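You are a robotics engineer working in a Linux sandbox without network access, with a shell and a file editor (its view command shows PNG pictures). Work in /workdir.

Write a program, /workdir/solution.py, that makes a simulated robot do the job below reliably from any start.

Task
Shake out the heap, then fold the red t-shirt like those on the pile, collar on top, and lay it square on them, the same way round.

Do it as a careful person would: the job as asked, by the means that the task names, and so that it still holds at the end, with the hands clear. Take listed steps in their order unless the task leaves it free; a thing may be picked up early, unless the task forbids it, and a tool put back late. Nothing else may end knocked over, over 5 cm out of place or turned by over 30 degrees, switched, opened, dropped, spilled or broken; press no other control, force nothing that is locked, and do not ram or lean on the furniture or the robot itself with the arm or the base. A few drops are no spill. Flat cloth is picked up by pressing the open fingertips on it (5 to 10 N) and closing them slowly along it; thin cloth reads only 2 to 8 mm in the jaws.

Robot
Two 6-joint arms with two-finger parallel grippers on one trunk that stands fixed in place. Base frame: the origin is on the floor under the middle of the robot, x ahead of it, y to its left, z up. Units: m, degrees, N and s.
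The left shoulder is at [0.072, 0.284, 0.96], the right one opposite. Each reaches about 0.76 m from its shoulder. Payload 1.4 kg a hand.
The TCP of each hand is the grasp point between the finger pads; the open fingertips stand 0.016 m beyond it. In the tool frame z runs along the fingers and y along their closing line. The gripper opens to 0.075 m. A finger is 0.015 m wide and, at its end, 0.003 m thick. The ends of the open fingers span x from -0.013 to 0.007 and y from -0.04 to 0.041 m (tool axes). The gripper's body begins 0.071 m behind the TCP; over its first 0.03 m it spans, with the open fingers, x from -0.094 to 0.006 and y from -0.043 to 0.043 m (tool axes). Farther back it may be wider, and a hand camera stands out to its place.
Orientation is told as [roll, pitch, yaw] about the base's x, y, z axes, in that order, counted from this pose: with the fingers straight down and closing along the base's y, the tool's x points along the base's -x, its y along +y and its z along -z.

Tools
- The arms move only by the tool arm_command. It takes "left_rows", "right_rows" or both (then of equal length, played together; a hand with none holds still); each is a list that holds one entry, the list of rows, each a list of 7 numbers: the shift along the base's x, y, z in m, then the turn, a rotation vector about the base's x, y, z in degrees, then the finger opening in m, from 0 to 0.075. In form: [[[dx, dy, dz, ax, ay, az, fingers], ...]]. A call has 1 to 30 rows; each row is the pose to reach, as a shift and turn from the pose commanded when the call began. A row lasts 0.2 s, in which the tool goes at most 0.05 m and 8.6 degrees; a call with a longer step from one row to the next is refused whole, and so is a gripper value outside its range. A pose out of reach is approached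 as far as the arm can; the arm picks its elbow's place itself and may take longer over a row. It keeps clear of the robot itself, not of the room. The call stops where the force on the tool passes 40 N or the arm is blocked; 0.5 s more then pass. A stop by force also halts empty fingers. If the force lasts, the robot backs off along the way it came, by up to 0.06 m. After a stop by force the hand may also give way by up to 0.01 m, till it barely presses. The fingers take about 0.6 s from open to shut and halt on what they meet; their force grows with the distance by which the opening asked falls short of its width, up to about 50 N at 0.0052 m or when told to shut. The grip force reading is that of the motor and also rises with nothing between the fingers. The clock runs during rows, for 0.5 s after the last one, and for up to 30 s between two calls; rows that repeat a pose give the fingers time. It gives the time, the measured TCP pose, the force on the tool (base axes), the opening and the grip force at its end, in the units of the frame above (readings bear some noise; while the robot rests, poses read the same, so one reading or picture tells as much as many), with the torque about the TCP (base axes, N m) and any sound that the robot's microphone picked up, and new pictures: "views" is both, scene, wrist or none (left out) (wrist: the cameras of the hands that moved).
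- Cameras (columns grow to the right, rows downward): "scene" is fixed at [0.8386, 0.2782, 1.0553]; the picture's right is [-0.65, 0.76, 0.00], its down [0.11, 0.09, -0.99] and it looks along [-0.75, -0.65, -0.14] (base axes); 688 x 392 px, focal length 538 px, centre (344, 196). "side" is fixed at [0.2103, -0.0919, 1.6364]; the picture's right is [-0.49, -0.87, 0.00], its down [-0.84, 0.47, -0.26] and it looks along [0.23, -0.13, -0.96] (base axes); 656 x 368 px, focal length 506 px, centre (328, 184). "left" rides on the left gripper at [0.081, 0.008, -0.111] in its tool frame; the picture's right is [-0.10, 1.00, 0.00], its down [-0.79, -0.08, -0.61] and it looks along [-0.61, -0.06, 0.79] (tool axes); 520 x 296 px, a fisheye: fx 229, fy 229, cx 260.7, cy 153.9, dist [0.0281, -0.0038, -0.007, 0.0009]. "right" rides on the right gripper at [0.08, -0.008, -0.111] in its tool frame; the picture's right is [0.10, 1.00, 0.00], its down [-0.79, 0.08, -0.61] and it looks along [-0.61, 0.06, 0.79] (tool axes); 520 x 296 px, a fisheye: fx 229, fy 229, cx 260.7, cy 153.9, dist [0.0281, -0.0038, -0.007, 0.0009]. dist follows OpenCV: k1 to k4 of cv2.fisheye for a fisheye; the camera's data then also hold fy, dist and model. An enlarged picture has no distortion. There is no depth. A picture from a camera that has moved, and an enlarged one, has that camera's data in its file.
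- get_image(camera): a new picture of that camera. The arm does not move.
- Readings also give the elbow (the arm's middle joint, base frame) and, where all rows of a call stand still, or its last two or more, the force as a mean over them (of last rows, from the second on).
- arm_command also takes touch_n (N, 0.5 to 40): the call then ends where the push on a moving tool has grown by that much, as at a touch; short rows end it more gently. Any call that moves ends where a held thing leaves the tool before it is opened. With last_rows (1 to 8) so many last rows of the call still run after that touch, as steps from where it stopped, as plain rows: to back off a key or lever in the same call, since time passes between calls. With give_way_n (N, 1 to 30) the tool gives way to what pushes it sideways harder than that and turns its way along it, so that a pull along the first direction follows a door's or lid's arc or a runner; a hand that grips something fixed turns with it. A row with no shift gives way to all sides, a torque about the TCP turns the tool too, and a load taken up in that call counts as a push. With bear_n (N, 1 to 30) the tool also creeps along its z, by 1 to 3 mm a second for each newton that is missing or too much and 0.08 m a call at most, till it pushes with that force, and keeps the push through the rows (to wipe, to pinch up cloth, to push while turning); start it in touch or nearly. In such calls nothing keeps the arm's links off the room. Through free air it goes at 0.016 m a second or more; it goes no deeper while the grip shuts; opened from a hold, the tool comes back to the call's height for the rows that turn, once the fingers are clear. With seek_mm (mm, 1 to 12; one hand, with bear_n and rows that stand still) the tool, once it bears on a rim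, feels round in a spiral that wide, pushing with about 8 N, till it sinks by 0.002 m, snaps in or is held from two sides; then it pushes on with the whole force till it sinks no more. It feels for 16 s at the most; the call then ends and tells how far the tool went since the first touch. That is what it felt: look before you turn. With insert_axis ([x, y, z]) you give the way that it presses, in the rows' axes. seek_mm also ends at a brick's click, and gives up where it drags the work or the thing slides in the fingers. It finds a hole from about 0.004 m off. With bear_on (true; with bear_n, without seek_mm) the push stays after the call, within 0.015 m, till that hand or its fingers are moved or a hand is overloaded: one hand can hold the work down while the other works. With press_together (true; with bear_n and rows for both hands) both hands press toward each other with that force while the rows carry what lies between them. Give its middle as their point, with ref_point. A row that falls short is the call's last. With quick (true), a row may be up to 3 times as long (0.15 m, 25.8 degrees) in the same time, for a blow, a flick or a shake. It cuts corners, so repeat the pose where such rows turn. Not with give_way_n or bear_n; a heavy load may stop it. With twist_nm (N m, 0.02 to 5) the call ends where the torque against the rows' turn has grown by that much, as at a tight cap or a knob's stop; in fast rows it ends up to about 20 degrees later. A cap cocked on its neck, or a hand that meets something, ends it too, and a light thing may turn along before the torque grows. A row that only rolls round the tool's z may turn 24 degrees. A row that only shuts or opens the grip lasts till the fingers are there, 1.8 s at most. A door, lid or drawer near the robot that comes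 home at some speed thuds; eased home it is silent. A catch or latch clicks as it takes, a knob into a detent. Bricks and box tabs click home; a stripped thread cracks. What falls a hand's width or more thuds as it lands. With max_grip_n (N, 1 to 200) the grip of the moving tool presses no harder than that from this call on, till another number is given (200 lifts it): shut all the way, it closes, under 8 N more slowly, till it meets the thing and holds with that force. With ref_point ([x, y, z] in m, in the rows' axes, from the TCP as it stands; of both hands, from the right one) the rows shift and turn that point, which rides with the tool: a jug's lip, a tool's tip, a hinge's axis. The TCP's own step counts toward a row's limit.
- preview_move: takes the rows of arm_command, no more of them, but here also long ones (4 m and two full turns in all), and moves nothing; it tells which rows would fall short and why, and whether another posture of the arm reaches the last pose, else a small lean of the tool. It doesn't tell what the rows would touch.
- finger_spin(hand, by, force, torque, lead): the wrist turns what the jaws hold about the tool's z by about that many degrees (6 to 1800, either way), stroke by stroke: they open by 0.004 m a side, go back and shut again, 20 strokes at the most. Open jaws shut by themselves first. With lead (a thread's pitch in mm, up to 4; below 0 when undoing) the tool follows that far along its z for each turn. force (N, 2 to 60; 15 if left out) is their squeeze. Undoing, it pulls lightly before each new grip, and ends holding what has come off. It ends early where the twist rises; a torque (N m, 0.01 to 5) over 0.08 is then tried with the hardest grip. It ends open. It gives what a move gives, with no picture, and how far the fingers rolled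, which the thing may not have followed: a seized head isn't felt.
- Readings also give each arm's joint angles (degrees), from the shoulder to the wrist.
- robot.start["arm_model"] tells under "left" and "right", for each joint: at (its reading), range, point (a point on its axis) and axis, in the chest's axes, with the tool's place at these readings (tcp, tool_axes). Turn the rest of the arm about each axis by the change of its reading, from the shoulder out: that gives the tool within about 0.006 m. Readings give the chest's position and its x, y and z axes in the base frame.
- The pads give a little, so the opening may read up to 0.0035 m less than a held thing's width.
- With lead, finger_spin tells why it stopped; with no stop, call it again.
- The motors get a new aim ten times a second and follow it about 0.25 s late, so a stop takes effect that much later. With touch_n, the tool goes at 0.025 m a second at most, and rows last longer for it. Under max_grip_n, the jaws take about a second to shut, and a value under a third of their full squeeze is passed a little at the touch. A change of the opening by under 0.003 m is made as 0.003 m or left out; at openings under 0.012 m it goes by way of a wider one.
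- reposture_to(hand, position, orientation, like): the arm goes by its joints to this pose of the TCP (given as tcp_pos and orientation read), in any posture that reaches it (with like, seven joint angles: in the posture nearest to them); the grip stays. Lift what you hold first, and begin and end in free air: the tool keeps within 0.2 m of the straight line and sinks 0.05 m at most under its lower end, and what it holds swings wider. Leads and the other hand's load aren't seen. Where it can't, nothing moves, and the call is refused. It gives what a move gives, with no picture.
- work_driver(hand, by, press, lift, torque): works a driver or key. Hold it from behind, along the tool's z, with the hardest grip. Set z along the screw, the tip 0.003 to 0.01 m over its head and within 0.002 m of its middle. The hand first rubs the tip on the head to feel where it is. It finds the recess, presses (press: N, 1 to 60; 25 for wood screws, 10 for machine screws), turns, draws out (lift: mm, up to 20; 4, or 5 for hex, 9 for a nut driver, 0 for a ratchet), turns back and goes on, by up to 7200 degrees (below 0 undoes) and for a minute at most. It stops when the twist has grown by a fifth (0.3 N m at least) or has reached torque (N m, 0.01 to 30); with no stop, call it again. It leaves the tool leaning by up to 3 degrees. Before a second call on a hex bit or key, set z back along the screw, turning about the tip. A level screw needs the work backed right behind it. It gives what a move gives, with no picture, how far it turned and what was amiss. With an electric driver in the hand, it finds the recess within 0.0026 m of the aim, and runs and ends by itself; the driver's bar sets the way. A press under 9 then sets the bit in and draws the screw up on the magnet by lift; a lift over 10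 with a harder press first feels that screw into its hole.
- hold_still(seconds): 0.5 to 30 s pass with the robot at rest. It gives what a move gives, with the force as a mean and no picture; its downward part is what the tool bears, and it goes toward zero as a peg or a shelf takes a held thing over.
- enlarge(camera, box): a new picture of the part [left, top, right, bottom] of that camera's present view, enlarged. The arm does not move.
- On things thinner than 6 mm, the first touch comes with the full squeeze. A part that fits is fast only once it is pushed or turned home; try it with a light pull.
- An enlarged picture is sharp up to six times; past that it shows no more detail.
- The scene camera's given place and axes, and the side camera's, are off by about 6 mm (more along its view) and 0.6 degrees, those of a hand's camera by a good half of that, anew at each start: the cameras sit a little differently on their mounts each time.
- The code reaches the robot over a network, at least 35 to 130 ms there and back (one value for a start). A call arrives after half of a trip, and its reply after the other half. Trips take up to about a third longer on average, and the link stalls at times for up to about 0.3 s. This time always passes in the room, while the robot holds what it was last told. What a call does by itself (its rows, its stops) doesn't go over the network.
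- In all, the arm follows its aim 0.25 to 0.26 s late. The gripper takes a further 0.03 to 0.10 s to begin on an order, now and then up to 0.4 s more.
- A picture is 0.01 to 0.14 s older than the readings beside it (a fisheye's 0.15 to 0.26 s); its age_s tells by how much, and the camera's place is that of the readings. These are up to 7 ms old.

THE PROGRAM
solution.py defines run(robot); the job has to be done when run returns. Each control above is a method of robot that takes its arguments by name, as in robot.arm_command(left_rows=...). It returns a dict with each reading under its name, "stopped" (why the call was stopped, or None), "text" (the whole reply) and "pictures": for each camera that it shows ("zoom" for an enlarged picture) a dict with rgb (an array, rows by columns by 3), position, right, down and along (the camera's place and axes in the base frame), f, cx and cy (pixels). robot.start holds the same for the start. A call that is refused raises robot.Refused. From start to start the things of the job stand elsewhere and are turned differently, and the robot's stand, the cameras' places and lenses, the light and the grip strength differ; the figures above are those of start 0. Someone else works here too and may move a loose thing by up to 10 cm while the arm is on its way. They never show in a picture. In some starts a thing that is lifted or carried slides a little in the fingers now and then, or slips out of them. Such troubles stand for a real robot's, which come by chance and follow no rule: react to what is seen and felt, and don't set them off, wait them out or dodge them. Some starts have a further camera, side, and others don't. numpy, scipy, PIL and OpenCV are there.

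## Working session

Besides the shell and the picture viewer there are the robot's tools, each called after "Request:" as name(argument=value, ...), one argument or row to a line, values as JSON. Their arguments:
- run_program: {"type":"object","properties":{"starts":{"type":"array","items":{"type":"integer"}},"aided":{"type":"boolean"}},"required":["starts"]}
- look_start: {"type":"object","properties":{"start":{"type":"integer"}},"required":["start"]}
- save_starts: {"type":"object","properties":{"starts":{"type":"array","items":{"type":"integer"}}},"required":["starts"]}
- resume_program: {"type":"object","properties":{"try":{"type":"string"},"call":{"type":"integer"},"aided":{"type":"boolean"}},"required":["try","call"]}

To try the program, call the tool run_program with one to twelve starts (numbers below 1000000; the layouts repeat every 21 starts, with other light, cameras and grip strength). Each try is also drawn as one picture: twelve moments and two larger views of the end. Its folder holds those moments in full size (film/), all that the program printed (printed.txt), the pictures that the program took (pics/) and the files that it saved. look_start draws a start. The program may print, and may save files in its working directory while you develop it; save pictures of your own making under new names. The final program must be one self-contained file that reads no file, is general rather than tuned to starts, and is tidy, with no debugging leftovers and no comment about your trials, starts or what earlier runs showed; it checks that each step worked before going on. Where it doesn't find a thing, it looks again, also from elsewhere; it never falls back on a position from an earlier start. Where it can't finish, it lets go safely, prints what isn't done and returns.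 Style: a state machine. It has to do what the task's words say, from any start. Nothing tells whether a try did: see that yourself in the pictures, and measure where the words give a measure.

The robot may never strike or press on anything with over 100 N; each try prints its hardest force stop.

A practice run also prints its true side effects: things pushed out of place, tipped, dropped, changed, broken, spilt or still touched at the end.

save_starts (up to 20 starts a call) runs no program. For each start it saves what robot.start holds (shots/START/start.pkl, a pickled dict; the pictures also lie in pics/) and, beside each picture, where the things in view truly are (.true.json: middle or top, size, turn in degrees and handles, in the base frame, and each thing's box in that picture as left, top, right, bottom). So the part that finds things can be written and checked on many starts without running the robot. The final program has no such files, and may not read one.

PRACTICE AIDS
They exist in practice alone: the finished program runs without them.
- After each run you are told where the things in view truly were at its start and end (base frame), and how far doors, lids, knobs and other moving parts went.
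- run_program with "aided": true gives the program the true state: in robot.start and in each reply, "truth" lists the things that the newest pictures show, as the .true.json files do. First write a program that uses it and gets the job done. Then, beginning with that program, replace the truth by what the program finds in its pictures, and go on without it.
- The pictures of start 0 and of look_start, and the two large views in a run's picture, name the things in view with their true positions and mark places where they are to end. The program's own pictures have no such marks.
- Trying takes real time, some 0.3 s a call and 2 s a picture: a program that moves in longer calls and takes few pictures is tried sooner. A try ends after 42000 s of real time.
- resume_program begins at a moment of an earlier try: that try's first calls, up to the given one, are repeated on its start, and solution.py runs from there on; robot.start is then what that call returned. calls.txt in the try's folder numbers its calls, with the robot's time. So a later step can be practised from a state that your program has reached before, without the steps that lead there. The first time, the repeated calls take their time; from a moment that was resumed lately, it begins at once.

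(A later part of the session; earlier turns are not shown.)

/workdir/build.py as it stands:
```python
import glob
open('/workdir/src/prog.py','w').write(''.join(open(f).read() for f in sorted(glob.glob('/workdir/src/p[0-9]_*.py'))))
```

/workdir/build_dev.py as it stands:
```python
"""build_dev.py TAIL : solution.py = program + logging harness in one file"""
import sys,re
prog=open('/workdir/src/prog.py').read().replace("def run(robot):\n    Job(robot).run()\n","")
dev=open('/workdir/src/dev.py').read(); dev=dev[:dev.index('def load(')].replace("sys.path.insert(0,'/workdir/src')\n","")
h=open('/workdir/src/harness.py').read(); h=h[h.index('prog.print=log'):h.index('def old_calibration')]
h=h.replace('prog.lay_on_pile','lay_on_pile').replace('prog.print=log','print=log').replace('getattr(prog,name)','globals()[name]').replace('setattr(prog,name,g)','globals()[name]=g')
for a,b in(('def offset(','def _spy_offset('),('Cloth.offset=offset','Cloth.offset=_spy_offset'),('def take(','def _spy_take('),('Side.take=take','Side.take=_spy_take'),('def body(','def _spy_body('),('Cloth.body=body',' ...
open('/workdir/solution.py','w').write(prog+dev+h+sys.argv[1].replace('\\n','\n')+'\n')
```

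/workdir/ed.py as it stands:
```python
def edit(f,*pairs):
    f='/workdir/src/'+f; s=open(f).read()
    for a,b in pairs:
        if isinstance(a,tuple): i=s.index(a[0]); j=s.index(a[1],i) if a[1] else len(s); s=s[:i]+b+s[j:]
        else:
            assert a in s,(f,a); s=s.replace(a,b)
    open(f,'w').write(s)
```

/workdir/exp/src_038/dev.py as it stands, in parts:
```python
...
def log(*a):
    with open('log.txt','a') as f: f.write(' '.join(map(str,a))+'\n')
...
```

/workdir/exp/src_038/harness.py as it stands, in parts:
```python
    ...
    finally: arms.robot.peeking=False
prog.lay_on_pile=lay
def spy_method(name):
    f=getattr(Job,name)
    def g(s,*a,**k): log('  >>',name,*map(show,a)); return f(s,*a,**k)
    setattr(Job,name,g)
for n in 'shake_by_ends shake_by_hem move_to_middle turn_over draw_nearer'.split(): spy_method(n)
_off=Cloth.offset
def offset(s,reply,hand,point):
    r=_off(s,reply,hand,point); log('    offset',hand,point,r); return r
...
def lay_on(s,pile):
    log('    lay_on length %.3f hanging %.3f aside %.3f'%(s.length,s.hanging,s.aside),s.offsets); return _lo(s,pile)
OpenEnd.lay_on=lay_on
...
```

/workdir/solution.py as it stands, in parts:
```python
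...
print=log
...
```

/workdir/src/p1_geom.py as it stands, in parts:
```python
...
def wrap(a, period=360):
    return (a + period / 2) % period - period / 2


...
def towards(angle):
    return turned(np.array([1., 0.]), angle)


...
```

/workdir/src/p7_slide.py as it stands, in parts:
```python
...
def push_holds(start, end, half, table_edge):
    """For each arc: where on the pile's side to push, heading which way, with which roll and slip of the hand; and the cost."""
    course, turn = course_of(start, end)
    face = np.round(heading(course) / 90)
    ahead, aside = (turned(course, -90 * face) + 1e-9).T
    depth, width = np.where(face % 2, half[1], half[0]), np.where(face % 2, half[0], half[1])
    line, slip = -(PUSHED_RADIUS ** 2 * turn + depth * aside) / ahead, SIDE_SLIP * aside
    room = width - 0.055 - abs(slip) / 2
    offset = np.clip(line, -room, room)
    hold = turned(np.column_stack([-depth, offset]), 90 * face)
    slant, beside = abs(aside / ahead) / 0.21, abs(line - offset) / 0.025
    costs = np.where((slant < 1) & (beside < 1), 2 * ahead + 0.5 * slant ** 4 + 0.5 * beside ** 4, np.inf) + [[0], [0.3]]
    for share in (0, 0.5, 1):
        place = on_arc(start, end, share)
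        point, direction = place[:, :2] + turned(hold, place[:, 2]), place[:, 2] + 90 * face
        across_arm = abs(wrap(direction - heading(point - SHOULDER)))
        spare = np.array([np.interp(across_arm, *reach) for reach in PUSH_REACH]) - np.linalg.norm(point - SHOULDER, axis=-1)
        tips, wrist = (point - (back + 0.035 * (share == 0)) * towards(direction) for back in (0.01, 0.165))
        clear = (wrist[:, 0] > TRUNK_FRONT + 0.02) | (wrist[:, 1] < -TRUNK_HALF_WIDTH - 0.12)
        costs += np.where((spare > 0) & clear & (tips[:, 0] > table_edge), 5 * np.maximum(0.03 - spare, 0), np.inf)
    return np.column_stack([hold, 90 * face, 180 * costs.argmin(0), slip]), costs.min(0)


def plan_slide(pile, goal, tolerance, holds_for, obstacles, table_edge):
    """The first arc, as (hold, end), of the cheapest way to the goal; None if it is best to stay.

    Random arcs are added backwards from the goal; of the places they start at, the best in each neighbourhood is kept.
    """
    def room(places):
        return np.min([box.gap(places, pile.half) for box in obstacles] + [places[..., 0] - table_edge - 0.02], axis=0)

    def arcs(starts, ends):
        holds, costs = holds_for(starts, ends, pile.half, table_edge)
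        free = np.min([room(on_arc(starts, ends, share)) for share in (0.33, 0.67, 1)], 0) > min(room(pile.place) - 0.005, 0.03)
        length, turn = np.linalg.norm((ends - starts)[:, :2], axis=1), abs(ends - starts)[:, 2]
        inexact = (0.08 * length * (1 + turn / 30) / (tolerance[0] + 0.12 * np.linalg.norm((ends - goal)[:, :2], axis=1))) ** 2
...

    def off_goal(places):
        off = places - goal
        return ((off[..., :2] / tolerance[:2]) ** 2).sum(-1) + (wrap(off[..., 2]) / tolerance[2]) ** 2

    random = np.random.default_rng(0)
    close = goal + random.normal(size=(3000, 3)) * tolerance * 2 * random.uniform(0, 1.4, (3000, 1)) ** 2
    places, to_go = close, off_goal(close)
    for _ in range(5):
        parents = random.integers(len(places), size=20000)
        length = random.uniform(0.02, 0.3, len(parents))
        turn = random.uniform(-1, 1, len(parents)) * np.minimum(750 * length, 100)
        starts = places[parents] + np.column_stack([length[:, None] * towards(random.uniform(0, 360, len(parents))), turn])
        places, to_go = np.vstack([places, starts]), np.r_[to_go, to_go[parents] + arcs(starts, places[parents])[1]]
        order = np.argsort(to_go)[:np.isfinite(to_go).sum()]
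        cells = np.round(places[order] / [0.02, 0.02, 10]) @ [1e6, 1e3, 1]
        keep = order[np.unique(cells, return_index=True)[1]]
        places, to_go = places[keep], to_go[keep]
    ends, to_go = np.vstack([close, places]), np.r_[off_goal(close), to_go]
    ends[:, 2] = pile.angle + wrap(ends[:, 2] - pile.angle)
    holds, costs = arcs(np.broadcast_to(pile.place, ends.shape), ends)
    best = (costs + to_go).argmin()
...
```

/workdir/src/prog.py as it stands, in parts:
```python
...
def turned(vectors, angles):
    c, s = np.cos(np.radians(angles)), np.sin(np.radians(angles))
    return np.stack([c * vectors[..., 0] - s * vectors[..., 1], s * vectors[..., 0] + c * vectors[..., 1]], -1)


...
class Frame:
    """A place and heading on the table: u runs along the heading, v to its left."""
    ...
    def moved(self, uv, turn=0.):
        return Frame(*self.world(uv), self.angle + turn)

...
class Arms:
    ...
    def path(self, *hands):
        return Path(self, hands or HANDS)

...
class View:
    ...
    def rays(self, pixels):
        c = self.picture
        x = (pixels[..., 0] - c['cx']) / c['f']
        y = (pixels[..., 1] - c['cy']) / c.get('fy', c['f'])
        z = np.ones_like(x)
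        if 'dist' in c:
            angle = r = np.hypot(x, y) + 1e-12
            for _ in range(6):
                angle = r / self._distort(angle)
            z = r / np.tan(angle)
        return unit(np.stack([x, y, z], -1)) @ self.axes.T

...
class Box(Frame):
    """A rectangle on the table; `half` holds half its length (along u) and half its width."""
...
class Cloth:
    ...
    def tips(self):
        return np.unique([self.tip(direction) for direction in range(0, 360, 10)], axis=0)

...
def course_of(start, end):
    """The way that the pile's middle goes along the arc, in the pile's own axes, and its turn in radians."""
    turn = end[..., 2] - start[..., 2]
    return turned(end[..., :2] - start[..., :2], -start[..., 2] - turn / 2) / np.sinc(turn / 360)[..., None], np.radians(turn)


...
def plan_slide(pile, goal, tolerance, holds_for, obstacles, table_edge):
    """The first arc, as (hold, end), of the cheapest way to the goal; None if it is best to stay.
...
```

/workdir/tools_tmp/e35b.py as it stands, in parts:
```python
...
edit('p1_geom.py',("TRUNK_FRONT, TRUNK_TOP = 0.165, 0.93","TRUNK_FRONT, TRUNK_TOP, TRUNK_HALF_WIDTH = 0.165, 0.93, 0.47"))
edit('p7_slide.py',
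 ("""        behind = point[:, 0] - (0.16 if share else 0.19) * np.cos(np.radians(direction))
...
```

```bash
cd /workdir; ls shots | tr '\n' ' '; ls shots/6 shots/6/pics 2>/dev/null; cat layouts.py | head -30; python3 layouts.py 2>&1 | head -30 | cut -c1-200
```

```text
0 1 10 11 12 13 14 15 16 17 18 19 2 20 21 22 3 4 5 6 7 8 9 shots/6:
pics
start.pkl

shots/6/pics:
000_left.json
000_left.png
000_left.true.json
000_right.json
000_right.png
000_right.true.json
000_scene.json
000_scene.png
000_scene.true.json
000_side.json
000_side.png
000_side.true.json
import sys,json,glob; sys.path.insert(0,'/workdir/src')
from dev import *
from prog import *
def layout(n):
    T={}
    for f in glob.glob(f'/workdir/shots/{n}/**/*.true.json',recursive=True):
        d=json.load(open(f)); d=d if isinstance(d,list) else d.get('things',d.get('truth',[]))
        for t in d: T[t['name']]=t
    for run in sorted(glob.glob(f'/workdir/runs/008_start{n}')):
        for _,_,_,r in load(run.split('/')[-1]):
            for t in r.get('truth',[]): T.setdefault(t['name'],t)
    for run in glob.glob(f'/workdir/runs/006_start{n}/log.pkl'):
        try:
            for x in pickle.load(open(run,'rb')):
                for r in (x if isinstance(x,(list,tuple)) else [x]):
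                    if isinstance(r,dict):
                        for t in r.get('truth',[]): T.setdefault(t['name'],t)
        except Exception as e: pass
    return T
if __name__=='__main__':
  for n in range(21):
    T=layout(n); o=f'{n:2d}'
    h=T.get('red t-shirt'); t=T.get('cardboard flat'); p=T.get('folded yellow t-shirt')
    o+=f" heap {h['centre'][:2]}" if h else ' heap ?'
    o+=f" tray {t['centre'][:2]} {t['yaw']:.0f}" if t else ' tray ?'
    if p:
        c=np.array(p['centre'][:2]); a=wrap(p['yaw']+90); F=Frame(*c,a); b=BASE['right'][:2]; r=lambda uv:np.linalg.norm(F.world(uv)-b)
        o+=f" pile {c} ax {a:.0f} az {heading(c-b):.0f} r near {r([-.115,0]):.2f} mid {r([0,0]):.2f} far {r([.115,0]):.2f}"
    print(o)
 0 heap [0.406, -0.313] tray [0.591, 0.096] -113 pile [ 0.468 -0.65 ] ax 2 az -41 r near 0.46 mid 0.54 far 0.63
 1 heap [0.344, -0.327] tray [0.528, 0.086] -66 pile [ 0.466 -0.735] ax 20 az -47 r near 0.56 mid 0.60 far 0.65
 2 heap [0.344, -0.377] tray [0.493, 0.007] -101 pile [ 0.556 -0.815] ax -31 az -46 r near 0.60 mid 0.72 far 0.83
 3 heap [0.344, -0.377] tray [0.524, -0.006] -72 pile [ 0.557 -0.794] ax 27 az -45 r near 0.67 mid 0.70 far 0.74
 4 heap [0.456, -0.313] tray [0.662, 0.085] -67 pile [ 0.556 -0.779] ax 20 az -44 r near 0.65 mid 0.69 far 0.75
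 5 heap [0.406, -0.313] tray [0.61, 0.062] -76 pile [ 0.502 -0.759] ax 28 az -46 r near 0.62 mid 0.64 far 0.68
 6 heap [0.406, -0.363] tray [0.51, 0.041] -60 pile [ 0.523 -0.758] ax 17 az -45 r near 0.61 mid 0.65 far 0.71
 7 heap [0.306, -0.363] tray [0.421, 0.017] -108 pile [ 0.463 -0.747] ax -11 az -48 r near 0.51 mid 0.60 far 0.70
 8 heap [0.294, -0.327] tray [0.456, 0.084] -67 pile [ 0.401 -0.653] ax -20 az -46 r near 0.39 mid 0.49 far 0.60
 9 heap [0.344, -0.327] tray [0.526, 0.038] -81 pile [ 0.624 -0.702] ax -24 az -35 r near 0.58 mid 0.69 far 0.81
10 heap [0.444, -0.327] tray [0.657, 0.076] -59 pile [ 0.553 -0.8  ] ax -7 az -45 r near 0.62 mid 0.70 far 0.80
11 heap [0.406, -0.313] tray [0.533, 0.119] -116 pile [ 0.682 -0.698] ax 4 az -33 r near 0.65 mid 0.74 far 0.83
12 heap [0.294, -0.277] tray [0.477, 0.136] -109 pile [ 0.437 -0.66 ] ax 22 az -44 r near 0.49 mid 0.52 far 0.58
13 heap [0.356, -0.263] tray [0.487, 0.104] -97 pile [ 0.571 -0.627] ax 21 az -33 r near 0.55 mid 0.61 far 0.68
14 heap [0.294, -0.377] tray [0.484, -0.007] -91 pile [ 0.455 -0.719] ax -15 az -47 r near 0.48 mid 0.58 far 0.68
15 heap [0.294, -0.277] tray [0.475, 0.137] -116 pile [ 0.534 -0.721] ax 18 az -42 r near 0.58 mid 0.63 far 0.70
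16 heap [0.356, -0.313] tray [0.535, 0.071] -106
17 heap [0.356, -0.363] tray [0.545, 0.054] -77
18 heap [0.506, -0.263] tray ?
19 heap [0.356, -0.313] tray [0.466, 0.053] -65
20 heap [0.406, -0.313] tray [0.589, 0.086] -87
```

```bash
cd /workdir; cat > /tmp/sim39.py <<'E'
"""closed-loop return of the pile: sim39.py seeds [layouts]"""
import sys,time; sys.path.insert(0,'/workdir/src')
from dev import *
from prog import *
H={0:(.46,-.66,3,.295),1:(.46,-.749,21.5,.247),2:(.548,-.835,-30.5,.245),3:(.558,-.805,27.5,.25),4:(.55,-.8,21,.345),5:(.505,-.777,28.7,.3),6:(.523,-.772,17,.3),7:(.455,-.76,-11,.196),8:(.4,-.65,-19,.2),9:(.62,-.71,-23.5,.25),10:(.546,-.803,-5.7,.348),11:(.671,-.716,5.4,.297),12:(.435,-.693,23,.198),13:(.57,-.637,21.5,.25),14:(.448,-.726,-15,.195),15:(.533,-.74,19.6,.2),16:(.586,-.816,31,.25),17:(.415,-.732,-7,.248),20:(.607,-.743,-11,.3),
 30:(.6,-.75,-20,.4),31:(.6,-.75,20,.4),32:(.56,-.8,0,.4),33:(.66,-.68,-10,.4),34:(.55,-.83,-30,.345)}
half=np.array([.103,.085]); tot=[]
for k in ([int(x) for x in sys.argv[2].split(',')] if len(sys.argv)>2 else H):
    *home,e=H[k]; home=np.array(home); tray=Box(min(e+.54,.79)+.005,-.375,4,[.128,.098]); o=[]
    for seed in range(int(sys.argv[1])):
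        r=np.random.default_rng(seed*100+k); P=np.array([max(.415,e+.075),-.22,3])+r.normal(size=3)*[.01,.01,4]; yaw=r.normal()*2.2; n=0; s=''
        while n<13:
            seen=P+r.normal(size=3)*[.003,.003,1.5]
            plan=plan_slide(Box(*seen,half),home,np.array([.014,.014,7]),push_holds,[tray],e)
            if not plan: break
            hold,end=plan; c,t=course_of(seen,end); ahead,aside=turned(c,-hold[2]); f=np.sqrt(ahead/.17)
            err=[r.normal()*.008,r.normal()*.009*f+.5*np.radians(yaw)*ahead+aside*r.normal()*.2]
            P=Frame(*end).moved(turned(np.array(err),hold[2]),yaw*.85+r.normal()*2.5).place+(P-seen)*[1,1,0]; n+=1; s+={-90:'l',0:'n',90:'r',180:'f',-180:'f'}[int(hold[2])]
        d=P-home; o.append('%s %2.0f %+3.0f'%(s.ljust(6),1000*np.linalg.norm(d[:2]),d[2])); tot.append((n,np.linalg.norm(d[:2]),abs(d[2])))
    print('%2d'%k,' | '.join(o),flush=True)
a=np.array(tot); print('pushes %.1f err mean %.3f p90 %.3f max %.3f ang max %.0f'%(a[:,0].mean(),a[:,1].mean(),np.percentile(a[:,1],90),a[:,1].max(),a[:,2].max()))
E
export OMP_NUM_THREADS=1; time (python3 /tmp/sim39.py 4 0,1,2,3,4,5,6,7,8,9,10,11 > /tmp/s1.txt & python3 /tmp/sim39.py 4 12,13,14,15,16,17,20,30,31,32,33,34 > /tmp/s2.txt; wait); cat /tmp/s1.txt /tmp/s2.txt
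```

```text
 0 lll    15  +2 | llll    7  -2 | lln     7  -1 | ll      5  +1
 1 llll   13 -10 | lll     4  -2 | lll     7  -5 | lll     9  -3
 2 lnnnn  22 -10 | lnnn   32  +0 | lnnn    3  -2 | lnnn    5  -2
 3 llll    2  -2 | lll     9  -1 | lll    10  -2 | lll    16  +5
 4 lll    13  +6 | llll    7  +1 | lll    18  +3 | lll    16  -0
 5 lll     6  +2 | lll    14  -4 | lll     3  -0 | lll     7  -1
 6 lll     4  -6 | lll     7  +1 | lll     7  -5 | lll     8  -5
 7 lln     4  -1 | lll     2  +6 | lll     4  +2 | lln     1  +0
 8 lll     6  -1 | lll    16  -2 | lll    18  +7 | lll    10  -2
 9 llnn   13  -1 | llnn    6  -1 | llnn   15  +3 | llnn   18  -5
10 lll    46  +9 | llln   24  -3 | lll    57 +11 | llln   21  +1
11 llnn    6 -10 | lln    14  -6 | llln    6  -6 | lln    18  -1
pushes 3.3 err mean 0.012 p90 0.021 max 0.057 ang max 11
12 lll    13  -1 | lll    18  +3 | lll    11  +1 | lll     9  -5
13 ll      9  -5 | lll     7  -5 | lll    15  -0 | lll    23  +4
14 lll     8  -2 | lll    11  +0 | lll     9  +1 | llll    6  +7
15 llll    7  -3 | lll     7  +1 | lll    16  -5 | lll    10  +4
16 lll     7  +2 | lll    23  -6 | lll     7  +2 | lll     3  -1
17 llln   19  -2 | lll     7  -1 | lll     6  +1 | lll    11  -0
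20 lln    12  +6 | lln     6  -3 | lln    18  +3 | llnn    4  +0
30 r      581 +23 | lln    24 +11 | llnn   20 +11 | lln    14 +21
31 llnl    6  -4 | lll     6  +2 | lll    14  +2 | lll     7  +2
32 ll     14  +6 | lll    16  +0 | ll     22  +4 | lll    35 +11
33 lln    11  +3 | lln    28  +3 | lln    14  +6 | lln    14  +4
34 llln   18  -2 | llln   61  +4 | lll    82 +15 | llll   62 +27
pushes 3.1 err mean 0.028 p90 0.030 max 0.581 ang max 27
real	0m50.172s
user	1m32.936s
sys	0m4.179s
```

```bash
cd /workdir; python3 - <<'E'
from ed import edit
edit('p7_slide.py',
("""        costs += np.where((spare > 0) & clear & (tips[:, 0] > table_edge), 5 * np.maximum(0.03 - spare, 0), np.inf)
""","""        off_table = np.maximum(table_edge + 0.005 - tips[:, 0], 0)
        possible = (spare > 0) & clear & (off_table < 0.06) & (abs(wrap(direction + 45)) < 100)
        costs += np.where(possible, 5 * np.maximum(0.03 - spare, 0) + 80 * off_table, np.inf)
"""))
E
python3 build.py; sed -i "s/s+={-90:'l',0:'n',90:'r',180:'f',-180:'f'}\[int(hold\[2\])\]/s+={-90:'l',0:'n' if seen[0]-.158>e else 'N',90:'r',180:'f',-180:'f'}[int(hold[2])]/" /tmp/sim39.py
export OMP_NUM_THREADS=1; (python3 /tmp/sim39.py 8 0,2,4,9,10,11,20 > /tmp/s1.txt & python3 /tmp/sim39.py 8 16,17,30,31,32,33,34 > /tmp/s2.txt; wait); cat /tmp/s1.txt /tmp/s2.txt
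```

```text
 0 lll    15  +2 | llll    7  -2 | ll     13  +4 | ll      5  +1 | ll     11  +3 | ll     16  +5 | lll     9  -2 | ll     17  -3
 2 llllNn 18  -2 | lllNnn  2  -7 | llnn    8  +1 | lln    12  -3 | llnn   16  +8 | lllN   11  -1 | lln     8  +3 | lllN   17  -3
 4 llll    8  +3 | lll     9  +4 | lll    20  +2 | lll    17  -1 | lll     5  +4 | lll     5  -6 | lll    25  +6 | lll    11  +3
 9 llnn   15  -0 | llnn    7  -2 | llnn   17  +4 | llnn   17  -5 | llnn    6  +0 | lllnn   3  -5 | llNn   12  +1 | llnn   12  +3
10 lllN   13  -4 | llln   24  -3 | lllNn   9  +4 | lll    105  +9 | l      371 -16 | l      359 -10 | lllN    7  -4 | llln   11  +3
11 llnn   13 -11 | llln    6  -2 | llln    8  -3 | lln    13  +0 | llnn    3  -2 | lln    21  -5 | lln     8  +2 | lln    13  -4
20 llln   12  +2 | llln   15  -4 | lln    18  +1 | llln    3  -1 | lln     6  +0 | lln     4  +4 | llln   12  +1 | llNn    6  -4
pushes 3.5 err mean 0.026 p90 0.020 max 0.371 ang max 16
16 lll    10  +1 | lll    15  -5 | lll     7  +2 | lll     3  -1 | lll     6  -2 | lll     9  +0 | lll    23  -2 | llll   12  -3
17 lllN   19  -2 | lll     7  -1 | lll     6  +1 | lll    11  -0 | lll     6  +4 | lll    18  -1 | lll    11  +3 | lll    10  +5
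30        548 +19 | llN    13  +2 | llNn   15  +8 | llN    14  +2 | llN     8  -0 | lln    13  +2 | lllN    6  +6 | llN     5  -2
31 llNl    6  -4 | lll     8  +2 | lll    14  +2 | lll     5  +1 | llll    7  -3 | lll     9  +1 | lll    10  -2 | llll   14  +0
32 lll    11  +6 | lll    13  +5 | lll    16  +6 | lll    18  +3 | lll    10  +3 | lll     5  +6 | lll    16  +8 | lll     4  +3
33 llln   14  +3 | llln    9  -2 | lln    11  +4 | llln    5  +9 | lln    14  -0 | lllnn   8  -1 | llln    6  +4 | llln   25  -1
34 lllN    5  +1 | lllN   20  +1 | lllN   21  -2 | lllN   11  -3 | lllN    6  -0 | lllN    5  -1 | lllN    5  +2 | lllN    7  -3
pushes 3.3 err mean 0.020 p90 0.019 max 0.548 ang max 19
```

```bash
cd /workdir; sed -i "s/            if not plan: break/            if os.environ.get('V'): print(seed,seen,plan)\n            if not plan: break/" /tmp/sim39.py; V=1 python3 /tmp/sim39.py 6 10 | cut -c1-170; V=1 python3 /tmp/sim39.py 1 30 | cut -c1-170
```

```text
0 [ 0.411 -0.227  1.137] (array([ -0.004,   0.085, -90.   , 180.   ,   0.05 ]), array([  0.423,  -0.472, -15.955]))
0 [  0.422  -0.48  -17.42 ] (array([ -0.029,   0.085, -90.   ,   0.   ,   0.039]), array([ 0.467, -0.69 , 23.847]))
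0 [ 0.458 -0.684 18.239] (array([  0.005,   0.085, -90.   ,   0.   ,   0.023]), array([ 0.503, -0.812,  3.396]))
0 [ 0.494 -0.806  5.092] (array([-0.103,  0.028,  0.   ,  0.   ,  0.003]), array([ 0.545, -0.804, -5.756]))
0 [ 0.559 -0.801 -9.754] None
1 [ 0.422 -0.219  8.735] (array([  0.009,   0.085, -90.   , 180.   ,   0.02 ]), array([  0.423,  -0.472, -15.955]))
1 [  0.439  -0.483 -17.714] (array([ -0.037,   0.085, -90.   ,   0.   ,   0.019]), array([ 0.467, -0.69 , 23.847]))
1 [ 0.46  -0.691 20.181] (array([  0.008,   0.085, -90.   ,   0.   ,   0.028]), array([ 0.506, -0.8  ,  1.524]))
1 [ 0.519 -0.783  2.506] (array([-0.103,  0.027, -0.   ,  0.   , -0.006]), array([ 0.55 , -0.789, -3.361]))
1 [  0.564  -0.786 -11.308] None
2 [ 0.412 -0.223  5.467] (array([  0.002,   0.085, -90.   , 180.   ,   0.039]), array([  0.423,  -0.472, -15.955]))
2 [  0.431  -0.491 -16.209] (array([ -0.035,   0.085, -90.   ,   0.   ,   0.026]), array([ 0.467, -0.69 , 23.847]))
2 [ 0.458 -0.698 27.558] (array([  0.021,   0.085, -90.   ,   0.   ,   0.024]), array([ 0.506, -0.8  ,  1.524]))
2 [ 0.492 -0.795  4.139] (array([-0.103,  0.027, -0.   ,  0.   , -0.006]), array([ 0.546, -0.8  , -5.174]))
2 [ 0.533 -0.788 -2.078] (array([-0.103,  0.029, -0.   ,  0.   , -0.001]), array([ 0.548, -0.79 , -5.065]))
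2 [ 0.552 -0.797 -3.444] None
3 [ 0.426 -0.219  8.178] (array([  0.01 ,   0.085, -90.   , 180.   ,   0.017]), array([  0.423,  -0.472, -15.955]))
3 [  0.421  -0.482 -19.355] (array([ -0.019,   0.085, -90.   ,   0.   ,   0.059]), array([ 0.45 , -0.773, 10.529]))
3 [ 0.438 -0.774  8.423] (array([  0.012,   0.085, -90.   ,   0.   ,  -0.001]), array([ 0.444, -0.834,  4.198]))
3 [ 0.437 -0.822  3.671] None
4 [ 0.422 -0.225  8.066] (array([  0.009,   0.085, -90.   , 180.   ,   0.022]), array([  0.423,  -0.472, -15.955]))
4 [  0.416  -0.455 -23.342] None
5 [ 0.429 -0.229  0.031] (array([  0.001,   0.085, -90.   , 180.   ,   0.032]), array([  0.423,  -0.472, -15.955]))
5 [  0.413  -0.467 -17.803] None
10 lllN   13  -4 | llln   24  -3 | lllNn   9  +4 | lll    105  +9 | l      371 -16 | l      359 -10
pushes 3.0 err mean 0.147 p90 0.365 max 0.371 ang max 16
0 [ 0.49  -0.205 -2.294] None
30        548 +19
pushes 0.0 err mean 0.548 p90 0.548 max 0.548 ang max 19
```

```bash
cd /workdir; python3 - <<'E'
from ed import edit
edit('p7_slide.py',
("""    for _ in range(5):
        parents = random.integers(len(places), size=20000)
""","""    for _ in range(6):
        parents = random.integers(len(places), size=50000)
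"""),
("""        starts = places[parents] + np.column_stack([length[:, None] * towards(random.uniform(0, 360, len(parents))), turn])
""","""        way = places[parents, 2] + turn / 2 + 90 * random.integers(4, size=len(parents)) + 45 * random.uniform(-1, 1, len(parents)) ** 3
        starts = places[parents] + np.column_stack([length[:, None] * towards(way), turn])
"""),
("    Random arcs are added backwards from the goal; of the places they start at, the best in each neighbourhood is kept.\n",
"    Random arcs, mostly along the pile's axes, are added backwards from the goal; of the places that they start at,\n    the best in each neighbourhood is kept.\n"))
E
python3 build.py; export OMP_NUM_THREADS=1; time (python3 /tmp/sim39.py 8 2,10,11 > /tmp/s1.txt & python3 /tmp/sim39.py 8 30,32,34 > /tmp/s2.txt; wait); cat /tmp/s1.txt /tmp/s2.txt;  V=1 python3 /tmp/sim39.py 2 10 | cut -c1-170; V=1 python3 /tmp/sim39.py 1 2 | cut -c1-170
```

```text
 2 llNn   23  -4 | llnn   19  +3 | lln    12  -1 | lln    18  -4 | llln   13  +8 | llnn   11  -3 | llln   19  -0 | lln    12  -5
10 lllN   16  -4 | llln   21  -5 | lllNn   9  +4 | lllN   22  +0 | lllN   11  -6 | llln    7  -4 | llln    8  -3 | llln   11  +2
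11 llln   10  -2 | lln    10  -4 | llln   26 -13 | lllll  47 +16 | lln    17  +1 | lln    20  -3 | lllnl  16 +11 | ll     95 +14
pushes 3.8 err mean 0.020 p90 0.025 max 0.095 ang max 16
30 lllN    3  +0 | llN    11  +3 | lllN   12  +6 | llN    23  +4 | lllN   16  -5 | lln    13  +2 | lllN   13  +3 | lllNn  16  -3
32 lll    10  +4 | lll     8  +3 | lll    17  +3 | llll    7  +5 | lll    13  +2 | lll     3  +2 | lll    16  +6 | llll   16  +4
34 lllN    7  +0 | llN    13  -2 | lllN   16  -1 | lllN    8  -1 | lllN    9  -1 | lllN    6  -2 | lllN    7  +2 | lllN    7  -2
pushes 3.6 err mean 0.011 p90 0.016 max 0.023 ang max 6
0 [ 0.411 -0.227  1.137] (array([ -0.015,   0.085, -90.   , 180.   ,   0.037]), array([ 0.47 , -0.501, 10.05 ]))
0 [ 0.474 -0.509  8.585] (array([ -0.003,   0.085, -90.   ,   0.   ,   0.012]), array([ 0.506, -0.682,  5.803]))
0 [ 0.499 -0.672  0.195] (array([ -0.005,   0.085, -90.   ,   0.   ,   0.011]), array([ 0.507, -0.799, -1.233]))
0 [ 0.498 -0.792  0.463] (array([-0.103,  0.027, -0.   ,  0.   , -0.006]), array([ 0.546, -0.8  , -5.833]))
0 [ 0.56  -0.796 -9.831] None
1 [ 0.422 -0.219  8.735] (array([ -0.001,   0.085, -90.   , 180.   ,   0.002]), array([ 0.47 , -0.501, 10.05 ]))
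1 [ 0.496 -0.504  8.292] (array([  0.008,   0.085, -90.   ,   0.   ,  -0.013]), array([ 0.506, -0.682,  5.803]))
1 [ 0.508 -0.68   2.138] (array([  0.006,   0.085, -90.   ,   0.   ,  -0.002]), array([ 0.507, -0.799, -1.233]))
1 [ 0.515 -0.782 -0.25 ] (array([-0.103,  0.026, -0.   ,  0.   , -0.007]), array([ 0.548, -0.79 , -5.065]))
1 [  0.562  -0.788 -13.011] None
10 lllN   16  -4 | llln   21  -5
pushes 4.0 err mean 0.018 p90 0.021 max 0.021 ang max 5
0 [ 0.422 -0.222  0.86 ] (array([ -0.005,   0.085, -90.   , 180.   ,   0.025]), array([ 0.442, -0.494, -1.822]))
0 [ 0.423 -0.505 -5.132] (array([  0.001,   0.085, -90.   ,   0.   ,   0.004]), array([ 0.396, -0.759, -8.704]))
0 [  0.384  -0.762 -13.525] (array([-0.103,  0.024, -0.   ,  0.   , -0.002]), array([  0.487,  -0.804, -28.826]))
0 [  0.489  -0.799 -38.376] (array([-0.103, -0.023,  0.   ,  0.   ,  0.004]), array([  0.547,  -0.835, -30.723]))
0 [  0.53   -0.841 -34.651] None
 2 llNn   23  -4
pushes 4.0 err mean 0.023 p90 0.023 max 0.023 ang max 4
real	1m19.446s
user	2m27.543s
sys	0m5.845s
```

```bash
cd /workdir; V=1 python3 /tmp/sim39.py 8 11 | grep -E '^(3|7|6) ' | cut -c1-170
```

```text
3 [ 0.419 -0.215  5.281] (array([ -0.029,   0.085, -90.   , 180.   ,   0.031]), array([ 0.477, -0.357, 18.86 ]))
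3 [ 0.492 -0.347 17.848] (array([  0.007,   0.085, -90.   ,   0.   ,  -0.022]), array([ 0.542, -0.558, 19.095]))
3 [ 0.543 -0.547 15.004] (array([ -0.004,   0.085, -90.   ,   0.   ,   0.007]), array([ 0.595, -0.714, 15.574]))
3 [ 0.612 -0.709 17.28 ] (array([  0.011,   0.085, -90.   ,   0.   ,   0.003]), array([ 0.617, -0.719, 15.217]))
3 [ 0.612 -0.711 18.098] (array([ -0.024,   0.085, -90.   ,   0.   ,   0.008]), array([ 0.634, -0.753, 21.504]))
3 [ 0.636 -0.749 20.894] None
6 [ 0.422 -0.211  3.733] (array([ -0.029,   0.085, -90.   , 180.   ,   0.029]), array([ 0.477, -0.357, 18.86 ]))
6 [ 0.498 -0.351 22.925] (array([  0.016,   0.085, -90.   ,   0.   ,  -0.038]), array([ 0.542, -0.558, 19.095]))
6 [ 0.549 -0.573 21.527] (array([  0.007,   0.085, -90.   ,   0.   ,  -0.001]), array([ 0.595, -0.714, 15.574]))
6 [ 0.594 -0.71  18.578] (array([-0.103,  0.029, -0.   ,  0.   , -0.003]), array([ 0.661, -0.699,  3.564]))
6 [ 0.645 -0.689  6.138] (array([ -0.044,   0.085, -90.   ,   0.   ,   0.007]), array([ 0.658, -0.726, 13.608]))
6 [ 0.656 -0.722 17.253] None
7 [ 0.414 -0.226  4.18 ] (array([ -0.012,   0.085, -90.   , 180.   ,   0.014]), array([ 0.468, -0.455, 16.409]))
7 [ 0.472 -0.46  15.686] (array([ -0.012,   0.085, -90.   ,   0.   ,   0.047]), array([ 0.588, -0.723, 15.389]))
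7 [ 0.581 -0.734 19.745] None
```

```bash
cd /workdir; python3 - <<'E'
from ed import edit
edit('p7_slide.py',
("5 * np.maximum(0.03 - spare, 0) + 80 * off_table","(5 if share else 50) * np.maximum(0.04 - spare, 0) + 80 * off_table"))
E
python3 build.py; export OMP_NUM_THREADS=1; time (python3 /tmp/sim39.py 6 0,1,2,3,4,5,6,7,8,9,10,11 > /tmp/s1.txt & python3 /tmp/sim39.py 6 12,13,14,15,16,17,20,30,31,32,33,34 > /tmp/s2.txt; wait); cat /tmp/s1.txt /tmp/s2.txt
```

```text
 0 lll    17  +3 | ll     20  +2 | ll     13  +4 | ll      6  -1 | ll     13  +1 | ll     11  +4
 1 llll   14 -10 | lll     6  -3 | lll     2  -6 | lll     9  -2 | lll     6  -1 | llln   14  -2
 2 llNn   23  -4 | llnn   18  +4 | lln    12  -1 | lln    18  -4 | llnn   20  +8 | llnn   12  -2
 3 lll     9  -1 | llll   14  -2 | lll     1  +2 | lll    15  +5 | llll   13  +2 | lll     9  -2
 4 lll    14  +4 | lll     9  +3 | lll    19  +2 | lll    19  -1 | lll     6  +3 | lll     5  -7
 5 lll     3  +1 | lll    15  -4 | lll     2  -1 | lll     8  -1 | lll    14  -0 | lll     3  -5
 6 lll     4  -4 | lll     4  +0 | lll     8  -3 | lll     7  -5 | lll     6  -9 | lll     4  +2
 7 lll     9  -0 | lll    10  +5 | lll     9  +1 | lll    10  +1 | llln   20  -1 | lll    16  +6
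 8 ll     11  +4 | lll    14  -2 | lll    15  +8 | lll    10  -2 | ll     12  +9 | lll    16  +3
 9 llnn   11  -2 | lllnn   7  -5 | llnn   12  +2 | llnn   18  -5 | llnn    7  +0 | lllnn   7  -4
10 lllN   15  -4 | llln   25  -5 | lllNn   9  +4 | lllN   22  +0 | llln   11  -6 | llln    9  -5
11 lln    16  -8 | lln    11  -9 | lln     8  -1 | lln    15  +0 | llnn    4  -4 | lln    22  -3
pushes 3.2 err mean 0.011 p90 0.019 max 0.025 ang max 10
12 lll     5  -2 | lll    17  +3 | lll    11  +2 | lll    10  -5 | lllln   5  -8 | lll    12  -0
13 ll      6  -5 | lll     2  -7 | lll    17  -1 | lll    21  +3 | lll    13  -6 | llll   13  -2
14 lll     5  -3 | lll    12  +0 | lll     6  +0 | llll    7  +7 | lll     7  -1 | lll     9  +2
15 llll    5  -3 | lll     6  +1 | lll    14  -4 | lll    18  +3 | lll     9  -1 | lll     9  -6
16 lll     9  +1 | lll    20  -6 | lll     7  +2 | lll     1  -0 | lll     7  -2 | lll    10  +1
17 lll    13  -2 | lll     7  +0 | lll     6  +1 | lll    14  -2 | lll     8  +5 | lll    16  -1
20 lln    12  +6 | lln     4  -3 | lln    19  +3 | llln    9  +1 | lln    11  +1 | lln     4  +4
30 llllN  11  +5 | lllN   18  +2 | llNn    8  +5 | lllN   11  +2 | lllN   26  -7 | lln     8  +4
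31 lll    18  -1 | lll     7  +2 | lll    14  +1 | lllllll  9  +4 | lll    10  -2 | lll    16  +1
32 lll    13  +4 | llll    9  +1 | lll    16  +3 | llll   12  +3 | lll    13  +2 | lll     3  +2
33 lln     9  +3 | lln    27  +3 | lln    14  +5 | lln    22  +6 | llln   12  +4 | lln    13  -2
34 llN     7  +2 | llN    15  -4 | lllN   16  -1 | lllN   12  -4 | lllN    8  +2 | lllN   10  -1
pushes 3.3 err mean 0.011 p90 0.018 max 0.027 ang max 8
real	3m34.655s
user	6m48.262s
sys	0m12.657s
```

```bash
cd /workdir; python3 - <<'E'
s=open('src/harness.py').read()
s=s.replace("prog.lay_on_pile=lay\n","""prog.lay_on_pile=lay
_half=prog.fold_hem_to_collar
def half_fold(arms,*a,**k):
    arms.robot.peeking=arms.robot.peek
    try: return _half(arms,*a,**k)
    finally: arms.robot.peeking=False
prog.fold_hem_to_collar=half_fold
""").replace("log('    lay_on length %.3f hanging","log('    lay_on opening %.3f'%s.opening,'length %.3f hanging")
open('src/harness.py','w').write(s)
s=open('build_dev.py').read()
s=s.replace("h=h.replace('prog.lay_on_pile','lay_on_pile')","h=h.replace('prog.lay_on_pile','lay_on_pile').replace('prog.fold_hem_to_collar','fold_hem_to_collar')")
open('build_dev.py','w').write(s)
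E
cat smoke.py; sed -n 1,80p /tmp/k1.py; cat fake.py | head -70
```

```text
"""smoke.py RUN : runs each state of a recorded run once on the kinematic fake with the recorded pictures"""
import sys,os; sys.path.insert(0,'/workdir'); os.makedirs('/tmp/fake_start1',exist_ok=True); os.chdir('/tmp/fake_start1')
from fake import *
from tops import eyes_for
R=sys.argv[1]; L=load(R); txt=open(f'/workdir/runs/{R}/log.txt').read().split('\n')
f=Fake(R+':0'); job=Job(f); E,_,_=eyes_for(R); E.robot=f; job.eyes=E; job.arms.joint_errors=E.joint_errors
_off=Cloth.offset; aims={}; n=0
for l in txt:
    if l.startswith('#'): n=int(l[1:].split()[0])
    m=re.match(r'\s+offset (\w+)',l)
    if m: aims.setdefault(m[1],[]).append(n)
def offset(s,reply,hand,point):
    k=next((k for k in aims[hand] if cur[0]<k<=cur[1]),None)
    if k is None: return np.zeros(2)
    try: return _off(s,L[k][3],hand,point)
    except Trouble as t: print('     offset:',t); return np.zeros(2)
Cloth.offset=offset
def stretch(s,most): s.half_span=min(most,.22)
Spread.stretch=stretch
states=[(l.split()[1],int(l.split()[3])) for l in txt if l.startswith('==')]
for (st,n),(nxt,m) in zip(states[1:],states[2:]+[('',len(L))]):
    cur=n,m; views=[k for k in range(n+1,min(m+1,len(L))) if L[k][1]=='arm_command' and 'right' in L[k][3].get('pictures',{}) and L[k][3]['right_tcp_pos'][2]>1.2]
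    zooms=[L[k][3] for k in range(n+1,min(m+1,len(L))) if L[k][1]=='enlarge']
    def look(point): return E.survey(L[views.pop(0) if len(views)>1 else views[0]][3],'right')
    job.look=look
    if zooms: f.enlarge=lambda **k:zooms.pop(0) if len(zooms)>1 else zooms[0]
    else: E.enlarged=lambda v,p:v
    if zooms and 'enlarged' in E.__dict__: del E.enlarged
    job.arms.path().to({'left':ASIDE['left'],'right':viewpoint(MIDDLE)},by_joints=True,opening=0.).run(); f.bad=[]; f.close=[]; job.visits[st]+=1
    try: r=getattr(job,st)(); r=r and r.__name__
    except Trouble as t: r='Trouble '+str(t)
    print(st,n,'->',r,'' if r==nxt else f'(was {nxt})',f.bad[:1] or '',f.close[:2] or '')
import sys; sys.path.insert(0,'/workdir/src'); sys.path.insert(0,'/workdir')
from fake import *
f=Fake('016_start13:0'); J=Job(f); A=J.arms
Y0,A0=-.01,3; DX=0; MISS=False
class C:
    offset=lambda *a:np.zeros(2)
    sleeve_hold=lambda s,F,side:np.array([min(.32,.69-F.origin[0]),s.v]); v=.21
    hem_corner=lambda *a:np.array([0,.16])
    far_ends=lambda s:[]
    inward=lambda s,t:np.array([1.,0])*0
    open_end=lambda s,P:P.moved([P.half[0],0.005],180)
    shoulder_left_behind=lambda *a:MISS
    span=lambda *a:(0,.064)
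    extent=lambda *a:.095
    tip=lambda s,d,near:np.array(near)
C=C()
only=[a for a in sys.argv[1:] if '=' not in a]
for a in sys.argv[1:]:
    if '=' in a: exec(a)
def test(name,fn,pt=MIDDLE):
    if only and not any(o in name for o in only): return
    A.path().to({'left':ASIDE['left'],'right':viewpoint(pt)},by_joints=True,opening=0.).run()
    f.bad=[]; f.close=[]; f.n=0; t=f.r['t']
    try: fn(); A.path().to({'left':ASIDE['left'],'right':viewpoint(pt)},by_joints=True,opening=0.).run(); e=''
    except Exception as x: e=repr(x)
    print(name,'t %.0f'%(f.r['t']-t),e,'bad',len(f.bad),[(b[:3],b[3].round(2),None if b[4] is None else b[4].round()) for b in f.bad[:2]],f.close)
if __name__=='__main__':
  for e in(.2,.25,.3,.35,.4):
    J.eyes.corner=np.array([e,.35]); hx=J.hem_x; print('hem_x',hx)
    S=J.shirt=Frame(hx,0,0); T=lambda *p:[np.array(q) for q in p]
    def span(v):
        def st(s,most): s.half_span=min(v,most)
        Spread.stretch=st
    span(.148)
    test(' fling',lambda:J.shake_by_hem(C,T((hx+.01,.15),(hx+.01,-.15))))
    for C.v in(.17,.215): test(' page',lambda:J.turn_over(C))
    test(' draw',lambda:J.take_hem(C,T((.385,.15),(.385,-.15))).draw_to(hx))
    span(.22)
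    test(' heap',lambda:J.shake_by_ends(C,T((e+.06,-.19),(e+.135,-.35))))
    test(' sleeves',lambda:J.shake_by_ends(C,T((min(hx+.33,.66),.22),(min(hx+.33,.66),-.22))))
    span(.27); test(' diag',lambda:J.shake_by_ends(C,T((hx+.3,.22),(hx+.03,-.15))))
    for C.v in(.17,.215):
      for h in HANDS: test(' fold '+h,lambda:Side(A,C,Frame(hx,Y0,A0),h).fold())
    test(' half',lambda:fold_hem_to_collar(A,C,S,e))
    test(' swing',lambda:swing_round(A,C,Box(.54,-.02,-4,[.102,.087]),max(.275,e-.03)))
    P=Box(max(.415,e+.075)+DX,-.22,2,[.102,.087])
    for a in(172,180,188): test(f' lay{a}',lambda:lay_on_pile(A,C,Box(max(.275,e-.03)+.2,.003,a,[.107,.085]),P,True))
    for h in HANDS: test(' tuck',lambda:tuck_in(A,C,S,h,(.37,.12)))
    C.tip=lambda d:P.world([-.1,.08]); J.shirt_at=P.origin; J.pile=P; test(' off',lambda:J.move_to_middle(C,True))
"""Kinematic stand-in to catch crashes and unreachable rows: python3 fake.py RUN:CALL ..."""
import sys,os,pickle,runpy,re,json,glob; sys.path.insert(0,'/workdir/src')
from dev import *
import prog; from prog import *
sys.path.insert(0,'/workdir'); from coll import arm_gap,body_gap
class Fake:
    class Refused(Exception): pass
    def __init__(s,spec):
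        T={}; run,c=spec.split(':'); L=load(run); L=L[:int(c)+1] if int(c)>=0 else L; s.start={}; pics={}
        for _,_,_,r in L:
            s.start.update(r); pics.update(r.get('pictures',{}))
            for t in r.get('truth',[]): T[t['name']]=t
        pics.setdefault('zoom',pics['scene']); s.start['pictures']=pics
        s.start['truth']=list(T.values()); s.start['stopped']=None; s.start['text']=''; s.r=dict(s.start); s.t0=s.r['t']; s.p={h:read_pose(s.r,h) for h in HANDS}; s.bad=[]; s.close=[]; s.n=0
    def arm_command(s,**kw):
        r=s.r=dict(s.r); s.n+=1; seq={h:[s.p[h]]*31 for h in HANDS}
        for h in HANDS:
            if h+'_rows' not in kw: continue
            rows=np.array(kw[h+'_rows'][0]); k=3 if kw.get('quick') else 1; prev=np.zeros(7)
            for i,w in enumerate(rows):
                assert np.linalg.norm(w[:3]-prev[:3])<=.05*k and np.linalg.norm(to_rotvec(from_rotvec(w[3:6])@from_rotvec(prev[3:6]).T))<=8.6*k,('step',h); prev=w
                p,R=s.p[h][0]+w[:3],from_rotvec(w[3:6])@s.p[h][1]
                seq[h][i]=(p,R)
                if slack(h,p,R)<0: s.bad.append((s.n,h,i,p,inverse(h,p,R)))
            s.p[h]=p,R; r[h+'_tcp_pos']=list(p); r[h+'_orientation']=list(Rotation.from_matrix(R@DOWN).as_euler('xyz',degrees=True)); r[h+'_gripper_width']=max(w[6],.004)
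        ok=[i for i in range(len(rows)) if all(inverse(h,*seq[h][i]) is not None for h in HANDS)]
        if ok:
            g=min((arm_gap({h:seq[h][i] for h in HANDS}),i) for i in ok); b=min((body_gap(h,*seq[h][i]),i,h) for i in ok for h in HANDS)
            if g[0]<.055 or b[0]<.015: s.close.append(f'call {s.n} arm {g[0]:.3f}@{g[1]} body {b[0]:.3f}@{b[1]}{b[2][0]}')
        r['t']=r['t']+.2*len(rows)+.6; return r
    def __getattr__(s,n): return lambda **kw:s.r
if __name__=='__main__':
  for spec in sys.argv[1:]:
    n=re.search(r'(\d+)(:-?\d+)?$',spec).group(1); d=f'/tmp/fake_start{n}'; os.makedirs(d,exist_ok=True); os.chdir(d); os.system('rm -f *'); f=Fake(spec)
    if os.path.exists('/tmp/patch.py'): exec(open('/tmp/patch.py').read())
    try: runpy.run_path('/workdir/solution.py')['run'](f)
    except Exception as e:
        import traceback; print(n,[l.strip()[:130] for l in traceback.format_exc().splitlines() if "File" in l or "Error" in l or 'Trouble' in l][-5:])
    print(spec,'t %.0f'%(f.r['t']-f.t0),len(f.bad),f.bad[:3],f.close)
```

```bash
cd /workdir; python3 build.py; sed -i 's/def offset(s,reply,hand,point):/def offset(s,reply,hand,point):/' smoke.py; python3 /tmp/k1.py half lay 2>&1 | cut -c1-170; for s in 224 233 241; do python3 smoke.py 038_start$s 2>&1 | tail -19 | cut -c1-170; done
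```

```text
hem_x 0.295
 half t 19  bad 0 [] []
 lay172 t 25  bad 0 [] []
 lay180 t 24  bad 0 [] []
 lay188 t 24  bad 0 [] []
hem_x 0.295
 half t 19  bad 0 [] []
 lay172 t 25  bad 0 [] []
 lay180 t 24  bad 0 [] []
 lay188 t 24  bad 0 [] []
hem_x 0.315
 half t 20  bad 0 [] []
 lay172 t 25  bad 0 [] []
 lay180 t 24  bad 0 [] []
 lay188 t 24  bad 0 [] []
hem_x 0.365
 half t 20  bad 0 [] []
 lay172 t 25  bad 0 [] []
 lay180 t 24  bad 0 [] []
 lay188 t 24  bad 0 [] []
hem_x 0.39
 half t 20  bad 0 [] []
 lay172 t 25  bad 0 [] []
 lay180 t 24  bad 0 [] []
 lay188 t 24  bad 0 [] []
inspect_shirt 26 -> inspect_shirt   
inspect_shirt 35 -> fold_left   
fold_left 37 -> fold_right   
fold_right 45 -> fold_in_half   
fold_in_half 53 -> turn_round   
turn_round 58 -> check_turn   
check_turn 64 -> fetch_pile   
fetch_pile 65 -> fetch_pile   
fetch_pile 70 -> fetch_pile   
fetch_pile 73 -> stack   
stack 74 -> check_stack   
check_stack 84 -> take_off (was return_pile)  
return_pile 86 -> Trouble the pile is not to be seen (was return_pile)  
return_pile 90 -> Trouble the pile is not to be seen (was return_pile)  
return_pile 94 -> Trouble the pile is not to be seen (was return_pile)  
return_pile 98 -> Trouble the pile is not to be seen (was return_tray)  
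return_tray 99 -> return_tray   
return_tray 103 -> finish   
finish 104 -> None (was )  
inspect_shirt 27 -> fold_left   
fold_left 29 -> fold_right   
fold_right 37 -> fold_in_half   
fold_in_half 45 -> turn_round   
turn_round 50 -> check_turn   
check_turn 56 -> fetch_pile   
fetch_pile 57 -> fetch_pile   
fetch_pile 62 -> fetch_pile   
fetch_pile 65 -> fetch_pile   
fetch_pile 68 -> stack   
stack 69 -> check_stack   
check_stack 77 -> return_pile   
return_pile 79 -> return_pile   
return_pile 83 -> return_pile   
return_pile 87 -> return_pile   
return_pile 91 -> return_tray   
return_tray 92 -> return_tray   
return_tray 96 -> finish   
finish 97 -> None (was )  
fetch_pile 64 -> fetch_pile   
fetch_pile 69 -> fetch_pile   
fetch_pile 72 -> fetch_pile   
fetch_pile 75 -> stack   
stack 76 -> check_stack   
check_stack 84 -> return_pile   
return_pile 86 -> return_pile   
return_pile 90 -> return_pile   
return_pile 94 -> return_tray (was return_pile)  
return_pile 99 -> return_tray (was return_pile)  
return_pile 103 -> return_pile   
return_pile 107 -> return_tray (was return_pile)  
return_pile 111 -> return_pile   ['call 92 arm 0.306@0 body 0.010@26r']
return_pile 115 -> return_pile   
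return_pile 119 -> return_tray   
return_tray 120 -> return_tray   
return_tray 124 -> return_tray   
return_tray 128 -> finish   
finish 129 -> None (was )  
```

```bash
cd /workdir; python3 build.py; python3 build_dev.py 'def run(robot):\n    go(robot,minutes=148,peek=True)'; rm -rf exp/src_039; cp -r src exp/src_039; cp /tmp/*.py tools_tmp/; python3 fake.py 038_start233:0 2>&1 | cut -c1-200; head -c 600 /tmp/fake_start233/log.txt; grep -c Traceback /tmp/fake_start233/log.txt
```

```text
038_start233:0 t 133 0 [] []
== find_table call 0 t 0 min 0
#1 t5.4 0s | l [0.319 0.202 0.83 ] F[0 0 0] w4.0 g0 | r [ 0.345 -0.034  1.346] F[-1  0  0] w4.0 g0 
== park_tray call 1 t 5 min 0
#2 t8.4 0s | l [0.373 0.355 1.208] F[0 0 0] w4.0 g0 | r [ 0.345 -0.034  1.347] F[-1  0  0] w4.0 g0 
    find_tray . . -> None
#3 t9.6 0s | r [ 0.313 -0.004  1.347] F[-1  0  0] w4.0 g0 
    find_tray . . -> None
#4 t11.2 0s | r [ 0.392 -0.101  1.347] F[-1  0  0] w4.0 g0 
    find_tray . . -> None
#5 t12.6 0s | r [ 0.345 -0.034  1.347] F[-1  0  0] w4.0 g0 
    find_tray . . -> None
#6 t14.8 0s | r [ 0.446 -0.274  1.347] F[-1  0  0] w4.0 0
```

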